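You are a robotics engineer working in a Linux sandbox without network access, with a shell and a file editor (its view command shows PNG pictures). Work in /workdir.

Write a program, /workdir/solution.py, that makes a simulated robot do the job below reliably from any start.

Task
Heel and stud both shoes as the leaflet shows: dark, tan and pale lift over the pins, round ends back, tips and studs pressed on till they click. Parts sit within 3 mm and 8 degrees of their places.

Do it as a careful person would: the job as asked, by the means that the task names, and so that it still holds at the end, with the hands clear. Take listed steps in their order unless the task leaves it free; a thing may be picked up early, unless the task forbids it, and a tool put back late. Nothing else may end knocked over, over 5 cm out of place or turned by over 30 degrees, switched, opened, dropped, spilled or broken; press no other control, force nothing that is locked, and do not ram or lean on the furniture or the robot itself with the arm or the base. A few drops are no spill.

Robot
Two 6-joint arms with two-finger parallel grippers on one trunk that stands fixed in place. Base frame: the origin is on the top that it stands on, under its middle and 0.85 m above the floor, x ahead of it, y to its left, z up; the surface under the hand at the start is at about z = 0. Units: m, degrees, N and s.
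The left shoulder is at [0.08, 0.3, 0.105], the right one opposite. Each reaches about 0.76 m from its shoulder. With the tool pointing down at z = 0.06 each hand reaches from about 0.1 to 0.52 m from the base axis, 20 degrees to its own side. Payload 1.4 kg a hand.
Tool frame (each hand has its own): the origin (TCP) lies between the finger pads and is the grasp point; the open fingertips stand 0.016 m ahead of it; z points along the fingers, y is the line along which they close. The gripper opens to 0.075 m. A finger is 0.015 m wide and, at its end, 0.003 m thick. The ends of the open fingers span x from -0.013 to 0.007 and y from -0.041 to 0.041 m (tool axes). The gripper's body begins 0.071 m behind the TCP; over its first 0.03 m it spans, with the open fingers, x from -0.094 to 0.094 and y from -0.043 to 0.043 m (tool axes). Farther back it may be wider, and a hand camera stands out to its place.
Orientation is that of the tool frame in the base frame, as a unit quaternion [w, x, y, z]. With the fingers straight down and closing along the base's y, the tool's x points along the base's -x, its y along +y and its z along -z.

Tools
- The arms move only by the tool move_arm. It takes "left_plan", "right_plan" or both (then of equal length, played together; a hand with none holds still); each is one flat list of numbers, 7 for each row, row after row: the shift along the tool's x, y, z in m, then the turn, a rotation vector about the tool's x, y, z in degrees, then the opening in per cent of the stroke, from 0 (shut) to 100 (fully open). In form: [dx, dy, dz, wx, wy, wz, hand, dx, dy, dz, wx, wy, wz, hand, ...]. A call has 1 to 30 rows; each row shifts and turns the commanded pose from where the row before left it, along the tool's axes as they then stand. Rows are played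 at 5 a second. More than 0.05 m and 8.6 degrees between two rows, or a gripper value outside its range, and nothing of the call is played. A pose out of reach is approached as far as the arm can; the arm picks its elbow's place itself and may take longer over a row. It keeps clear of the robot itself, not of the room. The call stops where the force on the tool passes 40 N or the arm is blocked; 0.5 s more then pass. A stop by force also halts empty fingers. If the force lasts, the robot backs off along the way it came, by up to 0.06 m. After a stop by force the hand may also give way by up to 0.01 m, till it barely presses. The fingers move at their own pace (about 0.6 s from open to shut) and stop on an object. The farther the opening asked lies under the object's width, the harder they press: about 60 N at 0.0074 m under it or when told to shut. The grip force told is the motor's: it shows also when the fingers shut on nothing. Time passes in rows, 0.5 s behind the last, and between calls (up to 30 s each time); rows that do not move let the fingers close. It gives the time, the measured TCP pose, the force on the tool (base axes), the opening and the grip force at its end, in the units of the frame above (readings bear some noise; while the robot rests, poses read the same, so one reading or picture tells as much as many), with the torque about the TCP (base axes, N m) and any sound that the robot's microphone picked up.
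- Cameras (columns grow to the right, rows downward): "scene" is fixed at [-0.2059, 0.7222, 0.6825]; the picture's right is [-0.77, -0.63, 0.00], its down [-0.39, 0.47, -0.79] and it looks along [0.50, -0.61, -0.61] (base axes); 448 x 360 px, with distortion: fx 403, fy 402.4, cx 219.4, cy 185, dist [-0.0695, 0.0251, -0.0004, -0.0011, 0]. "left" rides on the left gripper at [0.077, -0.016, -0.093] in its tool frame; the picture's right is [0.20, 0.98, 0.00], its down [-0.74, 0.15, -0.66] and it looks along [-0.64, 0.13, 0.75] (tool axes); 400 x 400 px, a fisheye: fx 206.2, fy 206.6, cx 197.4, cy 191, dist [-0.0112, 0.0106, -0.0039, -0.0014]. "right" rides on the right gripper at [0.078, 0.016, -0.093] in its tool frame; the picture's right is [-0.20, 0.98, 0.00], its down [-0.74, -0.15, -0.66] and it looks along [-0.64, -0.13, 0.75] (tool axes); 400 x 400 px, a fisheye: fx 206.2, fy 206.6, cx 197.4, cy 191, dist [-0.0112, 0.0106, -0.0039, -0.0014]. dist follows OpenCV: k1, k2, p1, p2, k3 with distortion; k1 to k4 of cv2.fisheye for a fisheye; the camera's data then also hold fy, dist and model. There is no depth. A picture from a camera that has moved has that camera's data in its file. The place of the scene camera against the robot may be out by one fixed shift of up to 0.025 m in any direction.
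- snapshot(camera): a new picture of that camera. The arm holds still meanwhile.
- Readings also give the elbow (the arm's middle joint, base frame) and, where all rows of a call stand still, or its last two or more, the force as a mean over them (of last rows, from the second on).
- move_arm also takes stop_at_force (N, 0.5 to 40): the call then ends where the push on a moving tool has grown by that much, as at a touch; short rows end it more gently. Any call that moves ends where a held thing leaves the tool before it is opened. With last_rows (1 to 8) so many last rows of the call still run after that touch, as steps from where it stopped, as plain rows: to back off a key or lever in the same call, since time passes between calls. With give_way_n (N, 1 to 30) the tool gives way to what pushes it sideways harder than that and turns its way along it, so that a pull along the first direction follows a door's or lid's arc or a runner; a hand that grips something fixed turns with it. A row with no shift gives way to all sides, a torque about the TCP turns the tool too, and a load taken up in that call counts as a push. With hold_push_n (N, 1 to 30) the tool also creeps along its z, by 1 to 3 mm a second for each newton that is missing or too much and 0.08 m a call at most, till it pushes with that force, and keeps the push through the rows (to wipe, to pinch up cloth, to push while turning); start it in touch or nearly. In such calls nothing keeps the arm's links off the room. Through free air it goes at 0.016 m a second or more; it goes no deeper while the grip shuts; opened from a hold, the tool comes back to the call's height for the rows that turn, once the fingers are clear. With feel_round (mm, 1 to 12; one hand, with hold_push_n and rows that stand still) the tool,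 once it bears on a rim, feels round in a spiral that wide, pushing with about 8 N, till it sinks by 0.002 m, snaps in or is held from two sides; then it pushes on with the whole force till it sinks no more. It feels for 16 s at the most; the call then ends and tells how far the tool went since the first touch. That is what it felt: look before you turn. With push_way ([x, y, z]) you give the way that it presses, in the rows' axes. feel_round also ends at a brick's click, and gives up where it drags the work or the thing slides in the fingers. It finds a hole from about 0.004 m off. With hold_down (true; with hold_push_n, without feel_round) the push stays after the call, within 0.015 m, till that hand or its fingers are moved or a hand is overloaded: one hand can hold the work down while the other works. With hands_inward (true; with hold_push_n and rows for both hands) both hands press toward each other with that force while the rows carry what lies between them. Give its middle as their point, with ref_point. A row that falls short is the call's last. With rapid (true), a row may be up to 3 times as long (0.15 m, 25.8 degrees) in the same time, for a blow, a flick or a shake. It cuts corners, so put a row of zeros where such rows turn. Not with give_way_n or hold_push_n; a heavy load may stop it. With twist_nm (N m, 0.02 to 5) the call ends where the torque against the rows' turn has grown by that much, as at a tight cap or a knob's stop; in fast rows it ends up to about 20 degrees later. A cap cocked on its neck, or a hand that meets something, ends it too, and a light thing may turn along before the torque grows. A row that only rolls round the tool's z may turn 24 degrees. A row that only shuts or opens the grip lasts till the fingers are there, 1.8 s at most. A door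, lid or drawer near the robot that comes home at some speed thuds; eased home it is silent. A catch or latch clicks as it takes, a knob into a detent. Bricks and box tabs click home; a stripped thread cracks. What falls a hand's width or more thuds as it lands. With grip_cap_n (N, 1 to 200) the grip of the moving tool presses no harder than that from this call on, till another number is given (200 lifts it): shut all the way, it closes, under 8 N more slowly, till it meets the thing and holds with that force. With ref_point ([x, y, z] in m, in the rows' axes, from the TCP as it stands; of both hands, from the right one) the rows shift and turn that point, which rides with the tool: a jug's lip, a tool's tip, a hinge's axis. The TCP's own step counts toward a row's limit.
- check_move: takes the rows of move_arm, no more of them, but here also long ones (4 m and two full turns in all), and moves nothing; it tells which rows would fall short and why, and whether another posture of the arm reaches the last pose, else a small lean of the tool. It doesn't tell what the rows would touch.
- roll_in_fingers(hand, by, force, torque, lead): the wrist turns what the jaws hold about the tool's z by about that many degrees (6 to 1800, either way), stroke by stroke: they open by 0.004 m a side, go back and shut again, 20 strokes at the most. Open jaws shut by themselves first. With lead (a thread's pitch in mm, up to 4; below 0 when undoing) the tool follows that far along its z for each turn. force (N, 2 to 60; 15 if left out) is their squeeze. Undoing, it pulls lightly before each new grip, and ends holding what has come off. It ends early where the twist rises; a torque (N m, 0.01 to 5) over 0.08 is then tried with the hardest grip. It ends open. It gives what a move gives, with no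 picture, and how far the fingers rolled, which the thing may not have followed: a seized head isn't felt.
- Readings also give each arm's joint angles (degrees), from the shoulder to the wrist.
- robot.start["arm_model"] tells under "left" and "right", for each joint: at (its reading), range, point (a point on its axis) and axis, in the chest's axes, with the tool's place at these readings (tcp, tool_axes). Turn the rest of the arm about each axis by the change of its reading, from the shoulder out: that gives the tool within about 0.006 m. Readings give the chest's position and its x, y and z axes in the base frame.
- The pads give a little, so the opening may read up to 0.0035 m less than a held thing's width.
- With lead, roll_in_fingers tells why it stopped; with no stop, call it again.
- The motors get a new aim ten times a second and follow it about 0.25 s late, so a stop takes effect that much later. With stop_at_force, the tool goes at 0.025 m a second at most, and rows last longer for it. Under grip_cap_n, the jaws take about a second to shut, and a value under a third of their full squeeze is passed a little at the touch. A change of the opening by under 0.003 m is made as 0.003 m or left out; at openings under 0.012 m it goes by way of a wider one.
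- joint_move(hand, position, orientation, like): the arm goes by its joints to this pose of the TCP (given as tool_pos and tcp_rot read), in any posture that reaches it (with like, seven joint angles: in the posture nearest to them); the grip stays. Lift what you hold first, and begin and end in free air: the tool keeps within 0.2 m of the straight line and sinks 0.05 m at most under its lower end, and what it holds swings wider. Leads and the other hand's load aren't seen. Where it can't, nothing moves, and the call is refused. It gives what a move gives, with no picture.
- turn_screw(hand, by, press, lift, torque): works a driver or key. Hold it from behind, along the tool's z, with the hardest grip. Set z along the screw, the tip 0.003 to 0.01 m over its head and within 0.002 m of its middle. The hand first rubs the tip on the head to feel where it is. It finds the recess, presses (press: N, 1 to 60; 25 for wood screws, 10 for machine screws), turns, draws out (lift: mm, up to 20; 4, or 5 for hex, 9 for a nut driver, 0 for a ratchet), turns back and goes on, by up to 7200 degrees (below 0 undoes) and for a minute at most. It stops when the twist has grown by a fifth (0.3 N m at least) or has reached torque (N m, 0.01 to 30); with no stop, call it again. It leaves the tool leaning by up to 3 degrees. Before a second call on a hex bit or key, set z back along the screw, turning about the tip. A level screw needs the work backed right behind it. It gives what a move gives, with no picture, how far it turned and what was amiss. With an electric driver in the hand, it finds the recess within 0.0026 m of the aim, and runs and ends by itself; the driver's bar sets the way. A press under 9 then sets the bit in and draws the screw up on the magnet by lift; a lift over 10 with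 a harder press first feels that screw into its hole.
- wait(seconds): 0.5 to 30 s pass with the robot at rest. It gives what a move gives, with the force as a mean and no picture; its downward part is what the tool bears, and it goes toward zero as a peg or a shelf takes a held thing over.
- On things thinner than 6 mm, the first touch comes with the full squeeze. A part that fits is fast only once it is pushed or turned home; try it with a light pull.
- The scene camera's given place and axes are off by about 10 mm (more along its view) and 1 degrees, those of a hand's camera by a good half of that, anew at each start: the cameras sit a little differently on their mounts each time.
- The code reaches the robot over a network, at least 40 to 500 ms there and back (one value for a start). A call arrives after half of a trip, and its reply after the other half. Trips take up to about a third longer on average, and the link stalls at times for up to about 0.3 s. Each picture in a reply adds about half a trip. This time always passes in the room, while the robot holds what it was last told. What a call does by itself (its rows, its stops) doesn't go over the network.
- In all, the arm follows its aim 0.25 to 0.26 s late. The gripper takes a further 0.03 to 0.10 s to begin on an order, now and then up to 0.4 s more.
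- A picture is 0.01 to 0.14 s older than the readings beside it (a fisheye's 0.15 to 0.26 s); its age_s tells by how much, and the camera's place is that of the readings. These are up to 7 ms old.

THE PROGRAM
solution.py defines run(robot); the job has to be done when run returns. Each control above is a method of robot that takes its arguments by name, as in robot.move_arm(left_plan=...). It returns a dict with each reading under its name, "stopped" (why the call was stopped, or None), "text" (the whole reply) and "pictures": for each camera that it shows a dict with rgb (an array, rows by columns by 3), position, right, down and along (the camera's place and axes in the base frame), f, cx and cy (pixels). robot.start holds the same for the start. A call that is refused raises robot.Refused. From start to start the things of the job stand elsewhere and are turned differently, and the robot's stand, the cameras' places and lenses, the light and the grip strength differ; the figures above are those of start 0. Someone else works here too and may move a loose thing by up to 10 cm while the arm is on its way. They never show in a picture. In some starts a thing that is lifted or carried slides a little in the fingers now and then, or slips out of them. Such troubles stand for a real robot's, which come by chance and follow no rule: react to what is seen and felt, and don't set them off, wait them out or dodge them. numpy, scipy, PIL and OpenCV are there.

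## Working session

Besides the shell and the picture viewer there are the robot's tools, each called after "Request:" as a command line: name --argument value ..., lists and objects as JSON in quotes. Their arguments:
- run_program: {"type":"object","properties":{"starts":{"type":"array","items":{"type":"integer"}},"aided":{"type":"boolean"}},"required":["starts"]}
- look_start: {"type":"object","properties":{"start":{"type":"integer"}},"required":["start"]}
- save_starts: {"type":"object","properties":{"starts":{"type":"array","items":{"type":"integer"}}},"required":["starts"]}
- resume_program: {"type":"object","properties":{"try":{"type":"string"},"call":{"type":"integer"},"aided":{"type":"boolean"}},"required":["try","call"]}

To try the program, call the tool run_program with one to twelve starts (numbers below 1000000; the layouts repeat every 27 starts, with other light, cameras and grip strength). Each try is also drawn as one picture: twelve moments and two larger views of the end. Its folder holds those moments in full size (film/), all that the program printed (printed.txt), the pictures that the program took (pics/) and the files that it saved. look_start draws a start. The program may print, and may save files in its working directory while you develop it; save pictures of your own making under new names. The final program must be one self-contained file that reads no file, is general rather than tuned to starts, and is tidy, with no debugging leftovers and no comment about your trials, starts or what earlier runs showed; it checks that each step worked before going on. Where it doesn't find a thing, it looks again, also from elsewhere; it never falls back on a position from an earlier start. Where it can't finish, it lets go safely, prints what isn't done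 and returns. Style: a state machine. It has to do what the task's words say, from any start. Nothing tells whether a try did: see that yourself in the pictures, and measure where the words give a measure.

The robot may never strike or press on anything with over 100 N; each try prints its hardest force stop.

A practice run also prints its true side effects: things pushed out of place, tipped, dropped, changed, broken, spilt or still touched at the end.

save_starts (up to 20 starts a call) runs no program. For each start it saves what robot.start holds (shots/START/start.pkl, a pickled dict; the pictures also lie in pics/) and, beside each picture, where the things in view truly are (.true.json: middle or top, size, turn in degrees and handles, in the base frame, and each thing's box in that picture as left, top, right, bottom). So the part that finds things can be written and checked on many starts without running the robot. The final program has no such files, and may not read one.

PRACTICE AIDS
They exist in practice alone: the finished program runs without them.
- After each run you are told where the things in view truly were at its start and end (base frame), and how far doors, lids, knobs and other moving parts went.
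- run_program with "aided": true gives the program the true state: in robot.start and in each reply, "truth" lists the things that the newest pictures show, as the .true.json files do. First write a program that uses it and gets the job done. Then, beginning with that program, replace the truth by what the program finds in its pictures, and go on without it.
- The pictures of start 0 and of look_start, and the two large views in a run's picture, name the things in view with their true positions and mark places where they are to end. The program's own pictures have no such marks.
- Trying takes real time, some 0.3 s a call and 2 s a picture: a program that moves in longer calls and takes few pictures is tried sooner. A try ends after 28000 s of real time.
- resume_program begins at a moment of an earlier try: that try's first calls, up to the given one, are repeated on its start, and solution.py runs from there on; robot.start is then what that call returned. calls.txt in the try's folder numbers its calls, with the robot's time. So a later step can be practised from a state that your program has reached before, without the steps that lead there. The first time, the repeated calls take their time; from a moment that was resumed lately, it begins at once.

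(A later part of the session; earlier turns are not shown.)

```bash
cd /workdir && ls -la . src dev tmp | head -120
```

```text
.:
total 116
drwxr-xr-x 10 agent agent  4096 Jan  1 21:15 .
drwxr-xr-x 22 root  root   4096 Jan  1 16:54 ..
drwxr-xr-x  2 agent agent  4096 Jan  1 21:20 __pycache__
-rwxr-xr-x  1 agent agent   187 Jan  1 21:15 build.sh
drwxr-xr-x  2 agent agent  4096 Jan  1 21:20 dev
-rwxr-xr-x  1 agent agent    60 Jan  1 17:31 last.sh
-rwxr-xr-x  1 agent agent   129 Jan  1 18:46 mk.sh
drwxr-xr-x  2 agent agent  4096 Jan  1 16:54 pics
drwxr-xr-x 23 agent agent  4096 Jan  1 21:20 runs
-rw-r--r--  1 agent agent   719 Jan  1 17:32 sheet.py
drwxr-xr-x 29 agent agent  4096 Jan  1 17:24 shots
-rw-r--r--  1 agent agent 44073 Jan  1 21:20 solution.py
drwxr-xr-x  2 agent agent  4096 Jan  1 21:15 src
drwxr-xr-x  3 agent agent  4096 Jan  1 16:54 start0
-rw-r--r--  1 agent agent   858 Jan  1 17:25 summ.py
drwxr-xr-x  2 agent agent  4096 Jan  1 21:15 tmp
-rw-r--r--  1 agent agent   270 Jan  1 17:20 up.py

dev:
total 92
drwxr-xr-x  2 agent agent 4096 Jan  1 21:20 .
drwxr-xr-x 10 agent agent 4096 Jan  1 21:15 ..
-rw-r--r--  1 agent agent 1598 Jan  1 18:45 body.py
-rw-r--r--  1 agent agent 3673 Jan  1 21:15 c1.py
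-rw-r--r--  1 agent agent  955 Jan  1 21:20 c2.py
-rw-r--r--  1 agent agent 3461 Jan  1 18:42 cam.py
-rw-r--r--  1 agent agent 1397 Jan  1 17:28 e1.py
-rw-r--r--  1 agent agent 2355 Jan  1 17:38 e2.py
-rw-r--r--  1 agent agent  957 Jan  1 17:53 e3.py
-rw-r--r--  1 agent agent  912 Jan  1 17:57 e4.py
-rw-r--r--  1 agent agent 3163 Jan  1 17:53 expl.py
-rw-r--r--  1 agent agent 1084 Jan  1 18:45 k0.py
-rw-r--r--  1 agent agent 3080 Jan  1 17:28 kin.py
-rw-r--r--  1 agent agent  759 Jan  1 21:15 rec.py
-rw-r--r--  1 agent agent 2591 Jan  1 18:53 t1.py
-rw-r--r--  1 agent agent 1702 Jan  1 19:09 t2.py
-rw-r--r--  1 agent agent 1069 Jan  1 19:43 t3.py
-rw-r--r--  1 agent agent 1320 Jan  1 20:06 t4.py
-rw-r--r--  1 agent agent 1302 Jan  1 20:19 t5.py
-rw-r--r--  1 agent agent 1951 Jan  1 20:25 t6.py
-rw-r--r--  1 agent agent 3735 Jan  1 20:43 t7.py
-rw-r--r--  1 agent agent 3484 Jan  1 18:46 t_arm.py
-rw-r--r--  1 agent agent  916 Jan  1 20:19 t_lib.py

src:
total 68
drwxr-xr-x  2 agent agent 4096 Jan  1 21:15 .
drwxr-xr-x 10 agent agent 4096 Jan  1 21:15 ..
-rw-r--r--  1 agent agent 2576 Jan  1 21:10 a_geometry.py
-rw-r--r--  1 agent agent 4920 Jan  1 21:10 b_chain.py
-rw-r--r--  1 agent agent 5214 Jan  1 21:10 c_view.py
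-rw-r--r--  1 agent agent 7963 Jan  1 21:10 d_shapes.py
-rw-r--r--  1 agent agent 6043 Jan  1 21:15 e_align.py
-rw-r--r--  1 agent agent 4524 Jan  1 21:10 f_belief.py
-rw-r--r--  1 agent agent 5932 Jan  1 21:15 g_arm.py
-rw-r--r--  1 agent agent 5946 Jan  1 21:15 h_bench.py

tmp:
total 85048
drwxr-xr-x  2 agent agent     4096 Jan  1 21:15 .
drwxr-xr-x 10 agent agent     4096 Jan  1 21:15 ..
-rw-r--r--  1 agent agent  1522292 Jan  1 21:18 a.png
-rw-r--r--  1 agent agent  4078688 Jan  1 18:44 b.png
-rw-r--r--  1 agent agent     8926 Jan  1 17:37 ba.pkl
-rw-r--r--  1 agent agent     3274 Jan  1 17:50 ba2.py
-rw-r--r--  1 agent agent     2520 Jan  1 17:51 ba3.py
-rw-r--r--  1 agent agent     2140 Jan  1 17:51 ba4.py
-rw-r--r--  1 agent agent    28714 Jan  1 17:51 ba_0.pkl
-rw-r--r--  1 agent agent    30660 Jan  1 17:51 ba_13.pkl
-rw-r--r--  1 agent agent      873 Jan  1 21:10 c.py
-rw-r--r--  1 agent agent     1159 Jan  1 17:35 common.py
-rw-r--r--  1 agent agent     1695 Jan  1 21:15 dry.py
-rw-r--r--  1 agent agent     3599 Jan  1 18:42 fing.py
-rw-r--r--  1 agent agent     1789 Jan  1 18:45 k0.py
-rw-r--r--  1 agent agent 12156143 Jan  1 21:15 log.pkl
-rw-r--r--  1 agent agent      239 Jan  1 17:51 o13
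-rw-r--r--  1 agent agent      906 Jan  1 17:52 ortho.py
-rw-r--r--  1 agent agent 33856824 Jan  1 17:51 pnp_0.pkl
-rw-r--r--  1 agent agent 35303569 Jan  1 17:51 pnp_13.pkl
-rw-r--r--  1 agent agent     3759 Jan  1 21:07 seam.py
-rw-r--r--  1 agent agent     1399 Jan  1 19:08 stiff.py
-rw-r--r--  1 agent agent     1442 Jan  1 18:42 t.py
-rw-r--r--  1 agent agent      966 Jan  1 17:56 t2.py
-rw-r--r--  1 agent agent     1294 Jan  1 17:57 t4.py
-rw-r--r--  1 agent agent     1183 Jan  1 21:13 t_ekf.py
-rw-r--r--  1 agent agent     2197 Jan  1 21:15 verbose.txt
```

```bash
cd /workdir && cat src/a_geometry.py src/b_chain.py src/c_view.py
```

```text
"""Heel and stud two shoes with a two-armed robot.

The left hand stacks the lifts and tips on the pins, the right hand sets the studs.  Each arm
calibrates itself on the shoes and keeps doing so with every picture.  The job is the state
machine in the class Job.  Lengths are in mm, angles in degrees, forces in N.
"""
import cv2
import numpy as np
from scipy.spatial import cKDTree
from scipy.spatial.transform import Rotation

# ---------------------------------------------------------------------------- geometry

X, Y, UP = np.eye(3)
RAD = np.pi / 180


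def length(v):
    return np.linalg.norm(v, axis=-1)


def unit(v):
    return np.asarray(v, float) / (length(v)[..., None] + 1e-12)


def rot(vector):
    return cv2.Rodrigues(np.asarray(vector, float) * RAD)[0]


def rotvec(R):
    return Rotation.from_matrix(R).as_rotvec() / RAD


def pose(R=np.eye(3), p=(0, 0, 0)):
    T = np.eye(4)
    T[:3, :3], T[:3, 3] = R, p
    return T


def inv(T):
    return pose(T[:3, :3].T, -T[:3, :3].T @ T[:3, 3])


def apply(T, points):
    return np.asarray(points, float) @ T[:3, :3].T + T[:3, 3]


def moved(T, d):
    """T shifted by d[:3] and turned about its own origin by d[3:], both in the outer axes."""
    return pose(rot(d[3:]) @ T[:3, :3], T[:3, 3] + d[:3])


def difference(A, B):
    """The d for which moved(B, d) is A."""
    return np.r_[A[:3, 3] - B[:3, 3], rotvec(A[:3, :3] @ B[:3, :3].T)]


def shifted(T, d):
    return pose(T[:3, :3], T[:3, 3] + d)


def compass(heading):
    a = np.asarray(heading, float) * RAD
    return np.stack([np.cos(a), np.sin(a), 0 * a], -1)


def bearing(v):
    return np.arctan2(v[1], v[0]) / RAD


def angle(a, b):
    return np.arccos(np.clip(unit(a) @ unit(b), -1, 1)) / RAD


def wrapped(degrees):
    return (degrees + 180) % 360 - 180


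def nearest_rotation(M):
    u, _, v = np.linalg.svd(M)
    return u @ v


def tool_pose(p, heading, lean, at=(0, 0, 0)):
    """Fingers down and leaning forward toward the heading, camera behind; tool point `at` is on p."""
    R = rot(UP * heading) @ rot(Y * (180 - lean))
    return pose(R, np.asarray(p, float) - R @ np.asarray(at, float))


def box_distance(points, low, high):
    excess = np.maximum(np.asarray(low, float) - points, points - np.asarray(high, float))
    return length(np.maximum(excess, 0)) + np.minimum(excess.max(-1), 0)


def column_distance(points, centre, radius, top):
    excess = np.stack([length(points[..., :2] - np.asarray(centre)[:2]) - radius, points[..., 2] - top], -1)
    return length(np.maximum(excess, 0)) + np.minimum(excess.max(-1), 0)


# ---------------------------------------------------------------------------- the robot's build

class Chain:
    """Kinematics of one arm."""
    UPPER, FORE, BEND, WRIST, SHOULDER = 264.0, 252.2, 13.76, 74.4, 20.0
    HAND = np.array([44.0, 0, 165.6])
    LOW = np.array([-148, -88, 2, -88, 2, -118.0])
    HIGH = np.array([173, 118, 175, 88, 178, 118.0])
    MASSES = np.array([1.05, 0.45, 0.4, 0.8])
    CARRIES = np.array([[0, 0, 0, 0], [1, 1, 1, 1], [0, 1, 1, 1], [0, 0, 1, 1], [0, 0, 0, 1], [0, 0, 0, 1]])

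    def __init__(self, side):
        s = self.sign = 1.0 if side == 'left' else -1.0
        self.base = np.array([60, 300 * s, 105.0])
        axes = [[0.2026 * s, -0.7384, -0.6432], [0.9792, 0.1527 * s, 0.1332 * s], [0, -0.6569, 0.754]]
        self.camera = pose(nearest_rotation(axes), [77.42, -15.82 * s, -93.8])

    def links(self, q):
        """The tool's pose, and a point on each joint's axis with that axis."""
        s = self.sign
        plane = rot(-s * q[0] * UP)
        shoulder = self.base + self.SHOULDER * plane[:, 0]
        elbow = shoulder + self.UPPER * plane @ rot(q[1] * Y)[:, 2]
        wrist = elbow + self.FORE * plane @ rot((q[1] + q[2] - self.BEND) * Y)[:, 2]
        pitched = plane @ rot((q[1] + q[2] + q[3]) * Y)
        knuckle = wrist + self.WRIST * pitched[:, 2]
        R = pitched @ rot(-s * (q[4] - 90) * X) @ rot(-s * q[5] * UP)
        points = np.array([self.base, shoulder, elbow, wrist, knuckle, knuckle])
        axes = np.array([-s * UP, plane[:, 1], plane[:, 1], plane[:, 1], -s * pitched[:, 0], -s * R[:, 2]])
        return pose(R, knuckle + R @ self.HAND), points, axes

    def fk(self, q):
        return self.links(q)[0]

    def ik(self, T):
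        """Joint angles for a tool pose, or None where the arm is too short."""
        s, R = self.sign, T[:3, :3]
        w = T[:3, 3] - R @ self.HAND - self.base
        local = rot(-bearing(w) * UP) @ R
        pitch = np.arctan2(local[0, 2], local[2, 2]) % (2 * np.pi)
        side = -np.arcsin(np.clip(local[1, 2], -1, 1))
        roll = np.arctan2(local[1, 0], local[1, 1])
        r = np.hypot(w[0], w[1]) - self.SHOULDER - self.WRIST * np.sin(pitch)
        z = w[2] - self.WRIST * np.cos(pitch)
        cosine = (r * r + z * z - self.UPPER ** 2 - self.FORE ** 2) / (2 * self.UPPER * self.FORE)
        if abs(cosine) > 1:
            return None
        bend = np.arccos(cosine)
        lift = np.arctan2(r, z) - np.arctan2(self.FORE * np.sin(bend), self.UPPER + self.FORE * cosine)
        lift, bend, pitch, side, roll = np.array([lift, bend, pitch, side, roll]) / RAD
        bend += self.BEND
        return np.array([-s * bearing(w), lift, bend, pitch - lift - bend, 90 - s * side, -s * roll])

    def margin(self, q):
        return -np.inf if q is None else np.minimum(q - self.LOW, self.HIGH - q).min()

    def torques(self, q, at, force):
        """Joint torques (N m) of a force on the tool point `at`."""
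        T, points, axes = self.links(q)
        return np.cross(axes, apply(T, at) - points) @ force / 1000

    def weight(self, q):
        """Joint torques (N m) of the arm's own weight."""
        T, points, axes = self.links(q)
        centres = np.vstack([points[2:5], apply(T, [-44, 0, -110])])
        rise = np.cross(axes[:, None], centres[None] - points[:, None])[..., 2]
        return -0.00981 * (rise * self.CARRIES) @ self.MASSES


class Hand:
    """The gripper's form in the tool frame."""
    STROKE, TIP = 75.0, 15.7
    CORNERS = np.array([[7, 0, TIP], [-3.3, 0, TIP]])
    EDGE = np.array([[-38.3, 0, -29.3], [-29.6, 0, -17.3], [-21.5, 0, -5.3], [-12.3, 0, 6.7], [-3.3, 0, 15.7],
                     [7, 1.1, 15.7], [7, 3.3, 6.7], [7, 4.9, -3.3], [7, 6.7, -13.3], [7, 10.7, -23.3],
                     [7, 14.8, -33.3], [7, 19, -43.3]])
    ROOT = np.array([[7, 27, -60], [7, 0, -60], [-35, 27, -60], [-35, 13, -32], [-15, 6, -8], [-70, 0, -52],
                     [-70, 27, -60]])
    BODY = np.array([[x, y, z] for x in (8, -46, -98) for y in (-43, 0, 43) for z in (-62, -100)], float)

    @classmethod
    def fingers(cls, opening):
        finger = np.vstack([cls.EDGE, cls.ROOT]) + Y * opening / 2
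        return np.array([finger, finger * [1, -1, 1]])

    @classmethod
    def balls(cls, opening, sign):
        """Centres and radii of balls that outline the hand with its camera."""
        centres = np.vstack([*cls.fingers(opening), cls.BODY, [[45, -8 * sign, -105], [85, -18 * sign, -103]]])
        return centres, np.r_[np.zeros(len(centres) - 2), 12, 19]

    @classmethod
    def pinch(cls, lean, depth):
        """The tool point that takes a part's middle when the lower finger corner is `depth` under it."""
        x = np.interp(lean, [-30, 0, 20, 35, 45], [-2, 1, 1.5, 4.4, 5])
        corner = ((cls.CORNERS[:, 0] - x) * np.sin(lean * RAD)).max()
        return np.array([x, 0, cls.TIP - (depth - corner) / np.cos(lean * RAD)])


# ---------------------------------------------------------------------------- pictures

def redness(colour):
    return (colour[..., 0] - colour[..., 1]) / (colour[..., 0] + colour[..., 1] + 10)


class View:
    """One picture of a hand camera.  `read` is the camera's pose as told, `pose` as estimated."""
    LAST_ROW = 250

    def __init__(self, picture):
        self.focal = np.array([picture['f'], picture['fy']])
        self.centre = np.array([picture['cx'], picture['cy']])
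        self.lens = np.asarray(picture['dist'], float)
        axes = np.array([picture['right'], picture['down'], picture['along']]).T
        self.read = self.pose = pose(nearest_rotation(axes), np.asarray(picture['position']) * 1000)
        self.colour = cv2.GaussianBlur(np.asarray(picture['rgb'], np.float32), (0, 0), 0.6)
        self.grey = self.colour.mean(2)
        rows, columns = np.indices(self.grey.shape)
        self.open = ((np.hypot(columns - self.centre[0], rows - self.centre[1]) < self.focal[0] * 1.03)
                     & (rows > 3) & (rows < self.LAST_ROW) & (columns > 3) & (columns < columns.max() - 3))
        self.light = np.percentile(self.grey[self.open], 75)
        self.free = self.open.copy()

    def bend(self, a):
        s, k = a * a, self.lens
        return a * (1 + s * (k[0] + s * (k[1] + s * (k[2] + s * k[3]))))

    def project(self, points):
        """Pixels of points given in the camera's frame."""
        r = np.hypot(points[..., 0], points[..., 1]) + 1e-9
        a = np.arctan2(r, points[..., 2])
        bent = self.bend(np.minimum(a, 1.45)) + np.maximum(a - 1.45, 0)
        return points[..., :2] * (bent / r)[..., None] * self.focal + self.centre

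    def pixels(self, points):
        return self.project(apply(inv(self.pose), points))

    def rays(self, px):
        """Directions in the camera's frame."""
        m = (px - self.centre) / self.focal
        a = bent = length(m) + 1e-9
        for _ in range(5):
            a = a + bent - self.bend(a)
        return np.concatenate([m * (np.sin(a) / bent)[..., None], np.cos(a)[..., None]], -1)

    def sample(self, px, image=None, how=cv2.INTER_CUBIC):
        image = self.colour if image is None else image
        flat = np.asarray(px, np.float32).reshape(-1, 2)
        if not len(flat):
            return np.zeros(px.shape[:-1] + image.shape[2:], image.dtype)
        grid = np.resize(flat, (len(flat) // 1024 + 1, 1024, 2))
        values = cv2.remap(image, grid, None, how).reshape(grid.size // 2, -1)
        return values[:len(flat)].reshape(px.shape[:-1] + image.shape[2:])

    def within(self, px, mask):
        return self.sample(px, mask.view(np.uint8), cv2.INTER_NEAREST) > 0

    def cover(self, points, margin):
        """Mask of what a convex body with these points (camera frame) hides."""
        mask = np.zeros(self.grey.shape, np.uint8)
        hull = cv2.convexHull(self.project(points).round().astype(np.int32))
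        cv2.fillConvexPoly(mask, hull, 1)
        cv2.polylines(mask, [hull], True, 1, 2 * margin + 1)
        return mask > 0

    def edges(self, px, normals, reach, contrast):
        """Offset along its normal of the best edge near each pixel, and that edge's strength."""
        t = np.arange(-reach - 3, reach + 3.1, 0.5)
        along = normals[:, ::-1] * [-1, 1]
        spread = np.array([-0.8, 0, 0.8])[:, None] * along[:, None, None]
        profile = self.sample(px[:, None, None] + t[:, None, None] * normals[:, None, None] + spread).mean(2)
        step = contrast(profile[:, 3:-7], profile[:, 7:-3], profile[:, :-10], profile[:, 10:]) / self.light
        t, middle = t[6:-6], step[:, 1:-1]
        peak = (middle >= step[:, :-2]) & (middle > step[:, 2:]) & (middle > 0.04)
        score = peak * np.sqrt(np.maximum(middle, 0)) * np.exp(-0.5 * (t / (0.8 * reach)) ** 2)
        i, k = np.arange(len(px)), score.argmax(1)
        a, b, c = step[i, k], step[i, k + 1], step[i, k + 2]
        found = score[i, k] > 0
        return t[k] + found * 0.25 * (a - c) / np.minimum(a - 2 * b + c, -1e-6), found * b

    def spot(self, rim, reach, free):
        """Offset of a dark spot from the place of its expected rim, or None."""
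        middle = rim.mean(0)
        half = np.abs(rim - middle).max(0) + 2.5
        at = middle
        for grow in (reach, reach / 2, 0, 0):
            size = np.ceil(half + grow).astype(int)
            grid = np.mgrid[-size[0]:size[0] + 1, -size[1]:size[1] + 1].reshape(2, -1).T
            radius = length(grid / (half + grow))
            window = grid[radius <= 1] + at
            seen = self.within(window, free)
            if seen.mean() < (0.6 if grow else 0.97):
                return None
            grey = self.sample(window[seen], self.grey)
            ground = np.median(grey[radius[radius <= 1][seen] > 0.7])
            dark = np.maximum(1 - grey / ground, 0)
            if dark.max() < 0.17:
                return None
            weight = np.maximum(dark - 0.35 * dark.max(), 0)
            at = weight @ window[seen] / weight.sum()
        if length(at - middle) > reach + 1 or weight[radius[radius <= 1][seen] > 0.8].sum() > 0.12 * weight.sum():
            return None
        return at - middle
```

```bash
cd /workdir && cat src/d_shapes.py src/e_align.py src/f_belief.py
```

```text
# ---------------------------------------------------------------------------- shapes
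# A shape gives the edge points (with their tangents and a direction toward their outer side) and the
# rims of the holes that an eye at a given place sees, and says how its edges stand out in a picture.

CIRCLE = compass(np.arange(0, 360, 30))


def along_line(nodes, spacing):
    """Evenly spread points of a polyline, with their tangents."""
    run = np.r_[0, np.cumsum(length(np.diff(nodes, axis=0)))]
    count = int(run[-1] / spacing)
    places = (np.arange(count) + 0.5) * run[-1] / count
    before, points, after = (np.stack([np.interp(places + d, run, c) for c in nodes.T], -1) for d in (-0.5, 0, 0.5))
    return points, unit(after - before)


def brighter_outside(inner, outer, far_inner, far_outer):
    return (outer - inner).mean(-1)


class Fingers:
    HOLE_NOISE = 0
    contrast = staticmethod(brighter_outside)

    def __init__(self, opening):
        points, tangents = along_line(Hand.EDGE + Y * opening / 2, 2.5)
        self.back = np.tile(points[:, 0] < -3, 2)
        self.points, self.tangents = (np.vstack([a, a * [1, -1, 1]]) for a in (points, tangents))
        self.outward = np.vstack([points - [-5, opening / 2 + 3, -15], (points - [-5, opening / 2 + 3, -15]) * [1, -1, 1]])

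    def edges(self, eye):
        seen = ~self.back | ((self.points[:, 1] - eye[1]) * np.sign(self.points[:, 1]) > 8)
        return self.points[seen], self.tangents[seen], self.outward[seen]

    def holes(self, eye):
        return []


class Prism:
    """A part with upright sides.  Its origin is at half height, between its holes if it has any."""
    HOLE_NOISE = 0.6

    def __init__(self, name, outline, height, spacing, bores=()):
        self.name, self.height = name, height
        self.rim, self.tangents = along_line(np.vstack([outline, outline[:1]]), spacing)
        self.normals = np.cross(self.tangents, UP)
        self.low, self.high = outline.min(0), outline.max(0)
        self.middle = (self.low + self.high) / 2
        self.radius = length(outline - self.middle).max()
        self.corners = np.vstack([outline + UP * height / 2, outline - UP * height / 2])
        self.bores = [np.array([x, 0, height / 2]) + 2.75 * CIRCLE for x in bores]

    def edges(self, eye):
        facing = ((eye - self.rim) * self.normals).sum(1) > 0
        points, tangents = [], []
        for side in (1, -1):
            seen = facing != (side * eye[2] > self.height / 2)
            points.append(self.rim[seen] + side * UP * self.height / 2)
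            tangents.append(self.tangents[seen])
        if abs(unit(eye)[2]) < 0.85:
            for ends in (np.argmin, np.argmax):
                sideways = (self.corners @ unit(np.cross(UP, eye))) / length(self.corners - eye)
                points.append(self.corners[ends(sideways)] * [1, 1, 0] + np.outer([-0.2, 0.2], UP * self.height))
                tangents.append([UP, UP])
        points = np.vstack(points)
        return points, np.vstack(tangents), points - self.middle

    def holes(self, eye):
        return self.bores if unit(eye)[2] > 0.3 else []

    def contrast(self, inner, outer, far_inner, far_outer):
        if self.name in ('tan', 'pale'):
            step = outer - inner
            return np.abs(step.mean(-1)) + 1.5 * length(step - step.mean(-1, keepdims=True))
        return (outer - inner).mean(-1) * np.clip(4 - 5 * far_inner.mean(-1) / (far_outer.mean(-1) + 1), 0, 1)


def heel_shape(name, radius, height, bores=(-11.5, 11.5)):
    """Round at the back, flat toward +x."""
    arc = compass(np.linspace(90, 270, 25)) * radius - 2 * X
    return Prism(name, np.vstack([arc, [[26, -radius, 0], [26, radius, 0]]]), height, 4.0, bores)


HEELS = [heel_shape('dark', 29, 10), heel_shape('tan', 27, 10), heel_shape('pale', 25, 10),
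         heel_shape('tip', 23.5, 9, ())]
TIP = HEELS[-1]
STUD = Prism('stud', 9 * compass(np.arange(0, 360, 7.5)), 9, 2.3)
STEM_END = np.array([0, 0, -11.5])


class Jack:
    """The two shoes on their jack, toes toward +x, origin on the table, with what is already fitted."""
    HOLE_NOISE = 0.15
    SPAN, SOLE, SEAT, PINS, PIN_TOP = 99.85, 135.15, 105.0, -86.2, 140.0
    HOLES = np.array([[x, side * y, 135.15] for x, y in ((67, 18), (25, 21)) for side in (1, -1)])
    SEAM = np.array([
        [-117.6, 0, 97.5], [-116, 6.5, 97.5], [-113.1, 12.3, 97.5], [-109.4, 17.4, 97.3], [-104.7, 21.5, 97.3],
        [-99.6, 25, 97.4], [-93.7, 27.1, 97.5], [-87.4, 28.6, 97.5], [-80, 28.9, 97.5], [-72, 29, 97.5],
        [-64, 28.2, 97.5], [-55, 27.4, 97.4], [-48.1, 27.3, 101.2], [-40.1, 27, 106.2], [-24, 29.4, 115.6],
        [-16, 31.4, 120.2], [-4.4, 34.7, 127.4], [8, 37.7, 127.4], [15.9, 39.2, 127.3], [31.9, 41.4, 127.4],
        [48.3, 41.5, 127.4], [56.4, 40.9, 127.4], [73, 38.5, 127.4], [89.9, 33.3, 127.3], [98.7, 29.6, 127.4],
        [108, 23.3, 127.0], [116.3, 15, 127.0], [120.6, 8.5, 127.1], [122.5, 0, 127.3]])

    def __init__(self):
        points, tangents = along_line(self.SEAM, 5.0)
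        halves = [(points * [1, side, 1] + Y * shoe * self.SPAN, tangents * [side, 1, side])
                  for shoe in (1, -1) for side in (1, -1)]
        self.points, self.tangents = (np.vstack(a) for a in zip(*halves))
        self.normals = unit(np.cross(UP, self.tangents))
        self.fitted = []

    def places(self):
        """Shape and pose of each part, in the leaflet's order."""
        order = []
        for level, shape in enumerate(HEELS):
            z = self.SEAT + 10 * level + 5
            order += [(shape, pose(p=[self.PINS, shoe * self.SPAN, z])) for shoe in (1, -1)]
        for shoe in (1, -1):
            order += [(STUD, pose(p=hole + Y * shoe * self.SPAN + 5 * UP)) for hole in self.HOLES]
        return order

    def distance(self, points, fitted=True):
        """Rough distance of points from the jack, negative inside it."""
        x, z = points[..., 0], points[..., 2]
        y = np.abs(np.abs(points[..., 1]) - self.SPAN)
        along, width, height = self.SEAM.T
        beside = np.hypot(x - np.clip(x, -88, 85), y) - np.interp(np.clip(x, -88, 85), along, width) - 1
        excess = np.stack([beside, z - np.interp(x, along, height) - 8, 45 - z], -1)
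        distance = length(np.maximum(excess, 0)) + np.minimum(excess.max(-1), 0)
        folded = np.stack([x, y, z], -1)
        solids = [box_distance(points, [-100, -135, -20], [45, 135, 12]), column_distance(folded, [-70, 0], 16, 60),
                  box_distance(folded, [self.PINS - 14, -2.5, 90], [self.PINS + 14, 2.5, self.PIN_TOP])]
        for shape, T in self.fitted if fitted else ():
            solids.append(column_distance(points, T[:3, 3], shape.high[1], T[2, 3] + shape.height / 2))
        return np.minimum(distance, np.min(solids, 0))

    def hides(self, points, eye, skip):
        """Whether the jack stands between the eye and each point, farther than `skip` from the point."""
        ways = eye - points
        steps = np.linspace(0, 1, 14)[:, None, None] * (length(ways)[:, None] - skip) + skip
        return (self.distance(points + unit(ways) * steps, False) < 0).any(0)

    def edges(self, eye):
        seen = (unit(eye - self.points) * self.normals).sum(1) > 0.22
        seen[seen] = ~self.hides(self.points[seen], eye, 30)
        return self.points[seen], self.tangents[seen], np.tile(UP, (seen.sum(), 1))

    def holes(self, eye):
        centres = [hole + Y * shoe * self.SPAN for shoe in (1, -1) for hole in self.HOLES]
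        return [c + 3.1 * CIRCLE for c in centres if unit(eye - c)[2] > 0.1 and length(eye - c) < 330
                and all(length(c - T[:3, 3]) > 10 for _, T in self.fitted)]

    @staticmethod
    def contrast(inner, outer, far_inner, far_outer):
        red = np.clip((redness(far_inner) - 0.24) / 0.08, 0, 1)
        tan = np.clip((0.36 - redness(far_outer)) / 0.08, 0, 1) * (redness(far_outer) > 0.05)
        return (outer[..., 1] - inner[..., 1]) * red * tan


# ---------------------------------------------------------------------------- fitting a shape to a picture

def marks(view, shape, Z, free):
    """Edge points of a shape at pose Z (camera frame), with their pixels and outward picture normals."""
    points, tangents, outward = shape.edges(inv(Z)[:3, 3])
    points = apply(Z, points)
    px = view.project(points)
    along = unit(view.project(points + 0.1 * tangents @ Z[:3, :3].T) - px)
    normals = along[:, ::-1] * [1, -1]
    normals *= np.sign(((view.project(points + 0.1 * unit(outward) @ Z[:3, :3].T) - px) * normals).sum(1))[:, None]
    seen = view.within(px, free)
    return points[seen], px[seen], normals[seen]


def pixel_motion(view, points, origin):
    """How the pixels of points move with each of the six motions of their body (n, 2, 6)."""
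    px = view.project(points)
    shift = np.stack([(view.project(points + 0.05 * axis) - px) / 0.05 for axis in np.eye(3)], -1)
    return np.concatenate([shift, np.cross((points - origin)[:, None], shift) * RAD], -1)


def edge_score(view, shape, px, normals, width):
    """Mean strength of the edges at these pixels, for any number of leading axes."""
    inner, outer = (view.sample(px + side * width * normals, how=cv2.INTER_LINEAR) for side in (-1, 1))
    return np.clip(shape.contrast(inner, outer, inner, outer) / view.light, 0, 0.25).mean(-1)


class Sighting:
    """A shape fitted to a picture, from a guess Z of its pose in the camera's frame with a covariance.

    Z is then the fitted pose, `information` and `pull` are what the picture alone says about it,
    and `share` is the part of the expected marks that were found.
    """
    EDGE_NOISE = 0.45
    NUISANCE = np.array([0.3, 0.15, 0.15])

    def __init__(self, view, shape, Z, covariance, free=None):
        self.view, self.shape, self.Z = view, shape, Z
        self.free = view.free if free is None else free
        self.share = self.count = self.holes = self.surprise = 0
        points, px, normals = marks(view, shape, Z, self.free)
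        d, reach = self.shift(points, px, normals, covariance) if len(points) >= 6 else (np.zeros(6), 4)
        prior = np.zeros((9, 9))
        prior[:6, :6], prior[6:, 6:] = np.linalg.inv(covariance), np.diag(self.NUISANCE ** -2.0)
        state = np.r_[d, 0, 0, 0]
        for reach in [*np.geomspace(reach, 2, 2 + int(reach / 2)), 2]:
            self.Z = moved(Z, state[:6])
            J, offsets, noise, expected = self.match(np.round(2 * reach) / 2)
            if len(J) < 5:
                return
            step = np.r_[np.zeros(6), state[6:]]
            for _ in range(3):
                weights = 1 / noise ** 2 / (1 + ((offsets - J @ step) / (noise + 0.3 * (reach - 2)) / 1.5) ** 2)
                H, g = J.T @ (J * weights[:, None]), J.T @ (weights * offsets)
                step = np.linalg.solve(H + prior, g - prior[:, :6] @ state[:6])
            state = np.r_[state[:6] + step[:6], step[6:]]
        blend = H[:6, 6:] @ np.linalg.inv(H[6:, 6:] + prior[6:, 6:])
        self.information = H[:6, :6] - blend @ H[6:, :6]
        self.pull = g[:6] - blend @ g[6:] - self.information @ step[:6]
        self.Z = moved(Z, state[:6])
        self.covariance = np.linalg.inv(self.information + prior[:6, :6])
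        self.surprise = np.sqrt(state[:6] @ prior[:6, :6] @ state[:6])
        close = np.abs(offsets - J @ step) < 1.7 * noise
        self.count, self.share = close.sum(), close.sum() / expected
        self.holes = close[len(J) - 2 * self.holes:].reshape(-1, 2).all(1).sum()

    def shift(self, points, px, normals, covariance):
        """First motion, from the picture shift that suits the edges best, and the reach left to search."""
        motion = pixel_motion(self.view, points, self.Z[:3, 3])
        common = motion.mean(0)
        spread = common @ covariance @ common.T + np.eye(2)
        span = min(3 * np.sqrt(np.linalg.eigvalsh(spread)[-1]), 60)
        pace = max(1.0, span / 12)
        ticks = np.arange(-int(span / pace), int(span / pace) + 1) * pace
        shifts = np.stack(np.meshgrid(ticks, ticks), -1).reshape(-1, 2)
        few = slice(None, None, len(px) // 60 + 1)
        score = edge_score(self.view, self.shape, px[few] + shifts[:, None], normals[few], max(1.5, pace))
        score *= 1 - 0.02 * ((shifts @ np.linalg.inv(spread)) * shifts).sum(1)
        gain = covariance @ common.T @ np.linalg.inv(spread)
        across = np.einsum('ni,nij->nj', normals, motion)
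        left = ((across @ (covariance - gain @ common @ covariance)) * across).sum(1)
        return gain @ shifts[score.argmax()], np.clip(2 * np.sqrt(left.mean()) + pace, 3, 10)

    def match(self, reach):
        """Rows of the linear fit for the marks found within reach, and how many were expected."""
        view, Z = self.view, self.Z
        points, px, normals = marks(view, self.shape, Z, self.free)
        offsets, strength = view.edges(px, normals, reach, self.shape.contrast)
        found, expected = strength > 0, len(points)
        crowding = np.clip(2.5 / np.median(length(np.diff(px, axis=0))), 1, 4) if len(px) > 1 else 1
        noise = self.EDGE_NOISE * np.sqrt(crowding * (1 + (0.08 / strength[found]) ** 2))
        points, normals, offsets, swell = points[found], normals[found], offsets[found], np.ones(found.sum())
        self.holes = 0
        for rim in self.shape.holes(inv(Z)[:3, 3]):
            rim = apply(Z, rim)
            offset = view.spot(view.project(rim), reach, self.free)
            if offset is not None:
                blur = 0.2 + self.shape.HOLE_NOISE * view.focal[0] / length(rim[0])
                points, normals = np.vstack([points, rim.mean(0), rim.mean(0)]), np.vstack([normals, np.eye(2)])
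                offsets, noise, swell = np.r_[offsets, offset], np.r_[noise, blur, blur], np.r_[swell, 0, 0]
                expected, self.holes = expected + 2, self.holes + 1
        J = np.einsum('ni,nij->nj', normals, pixel_motion(view, points, Z[:3, 3]))
        return np.c_[J, swell, normals], offsets, noise, expected


# ---------------------------------------------------------------------------- calibration

class Belief:
    """Kalman filter for one arm: how it differs from its readings, and where the jack and one part are."""
    OFFSET, SAG, SLACK, PLAY, DRIFT, STAND, MOUNT, JACK, PART = (slice(6 * i, 6 * i + 6) for i in range(9))
    MEAN = np.r_[np.zeros(6), 0, 0.04, 0.18, 0.15, 0.09, 0, 0, 0, 0, 0.16, 0.3, 0,
                 -0.165, -0.025, 0, -0.02, -0.07, -0.055, np.zeros(10), -0.8, np.zeros(19)]
    WANDER = np.array([0.07, 0.07, 0.07, 0.15, 0.15, 0.12])
    SPREAD = np.r_[0.6, 0.7, 0.7, 3, 1, 3, 0.001, 0.08, 0.1, 0.2, 0.2, 0.001, 0.001, 0.02, 0.02, 0.15, 0.15, 0.001,
                   0.05, 0.03, 0.03, 0.04, 0.05, 0.05, WANDER, 12, 6, 6, 0.3, 0.6, 0.01, 4, 4, 6, 0.5, 0.5, 0.5,
                   np.ones(12)]

    def __init__(self, chain):
        self.chain = chain
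        self.x, self.P = self.MEAN.copy(), np.diag(self.SPREAD ** 2)
        self.anchors = {self.JACK.start: pose(), self.PART.start: pose()}

    def factors(self, q, way):
        """What each joint's offset, sag, slack, play and drift are multiplied by in this posture."""
        weight = self.chain.weight(q)
        return np.array([np.ones(6), weight, np.tanh(weight / 0.15), way, np.ones(6)])

    def bias(self, q, way):
        return (self.factors(q, way) * self.x[:30].reshape(5, 6)).sum(0)

    def stand(self):
        return moved(pose(), self.x[self.STAND])

    def mount(self):
        return self.chain.camera @ moved(pose(), self.x[self.MOUNT])

    def tool(self, q, way):
        return self.stand() @ self.chain.fk(q + self.bias(q, way))

    def joints(self, T, way=np.zeros(6)):
        """The readings at which the tool truly is at T, or None."""
        true = self.chain.ik(inv(self.stand()) @ T)
        return None if true is None else true - self.bias(true - self.x[self.OFFSET], way)

    def thing(self, slot):
        return moved(self.anchors[slot.start], self.x[slot])

    def place(self, slot, T, spread):
        """Start afresh with the jack or a part at T."""
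        self.anchors[slot.start], self.x[slot] = T, 0
        self.P[slot], self.P[:, slot] = 0, 0
        self.loosen(slot, spread)

    def loosen(self, slot, spread):
        self.P[slot, slot] += np.diag(np.square(spread))

    def wander(self, travel):
        """Let the part of the joints' error that the model lacks fade with their travel."""
        keep = np.exp(-(length(travel) / 40 + np.abs(travel) / 10))
        self.x[self.DRIFT] *= keep
        self.P[self.DRIFT] *= keep[:, None]
        self.P[:, self.DRIFT] *= keep
        self.loosen(self.DRIFT, self.WANDER * np.sqrt(1 - keep ** 2))

    def predict(self, slot, q, way):
        """Pose in the camera's frame of the thing in a slot (None: of the tool), and its Jacobian."""
        stand, mount = self.stand(), self.mount()
        tool, points, axes = self.chain.links(q + self.bias(q, way))
        tool, points, axes = stand @ tool, apply(stand, points), axes @ stand[:3, :3].T
        camera = tool @ mount
        thing = tool if slot is None else self.thing(slot)

        def swing(axes, points):
            return np.vstack([np.cross(axes, thing[:3, 3] - points).T * RAD, axes.T])

        def free_motion(T):
            return np.hstack([np.vstack([T[:3, :3], np.zeros((3, 3))]), swing(T[:3, :3].T, T[:3, 3])])

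        H = np.zeros((6, len(self.x)))
        H[:, self.MOUNT] = -free_motion(camera)
        if slot is not None:
            H[:, :30] = -np.tile(swing(axes, points), 5) * self.factors(q, way).ravel()
            H[:, self.STAND] = -free_motion(stand)
            H[:, slot] = np.eye(6)
        return inv(camera) @ thing, np.kron(np.eye(2), camera[:3, :3].T) @ H

    def expect(self, slot, q, way):
        Z, H = self.predict(slot, q, way)
        return Z, H @ self.P @ H.T + np.diag([0.1, 0.1, 0.1, 0.05, 0.05, 0.05]) ** 2

    def learn(self, slot, q, way, sighting):
        start, information = self.x.copy(), sighting.information
        for _ in range(3):
            Z, H = self.predict(slot, q, way)
            gain = self.P @ H.T @ np.linalg.inv(np.eye(6) + information @ H @ self.P @ H.T)
            gap = difference(Z, sighting.Z) + H @ (start - self.x)
            self.x = start + gain @ (sighting.pull - information @ gap)
        self.P = self.P - gain @ information @ H @ self.P
        self.P = (self.P + self.P.T) / 2
        if slot is not None:
            self.anchors[slot.start], self.x[slot] = self.thing(slot), 0
```

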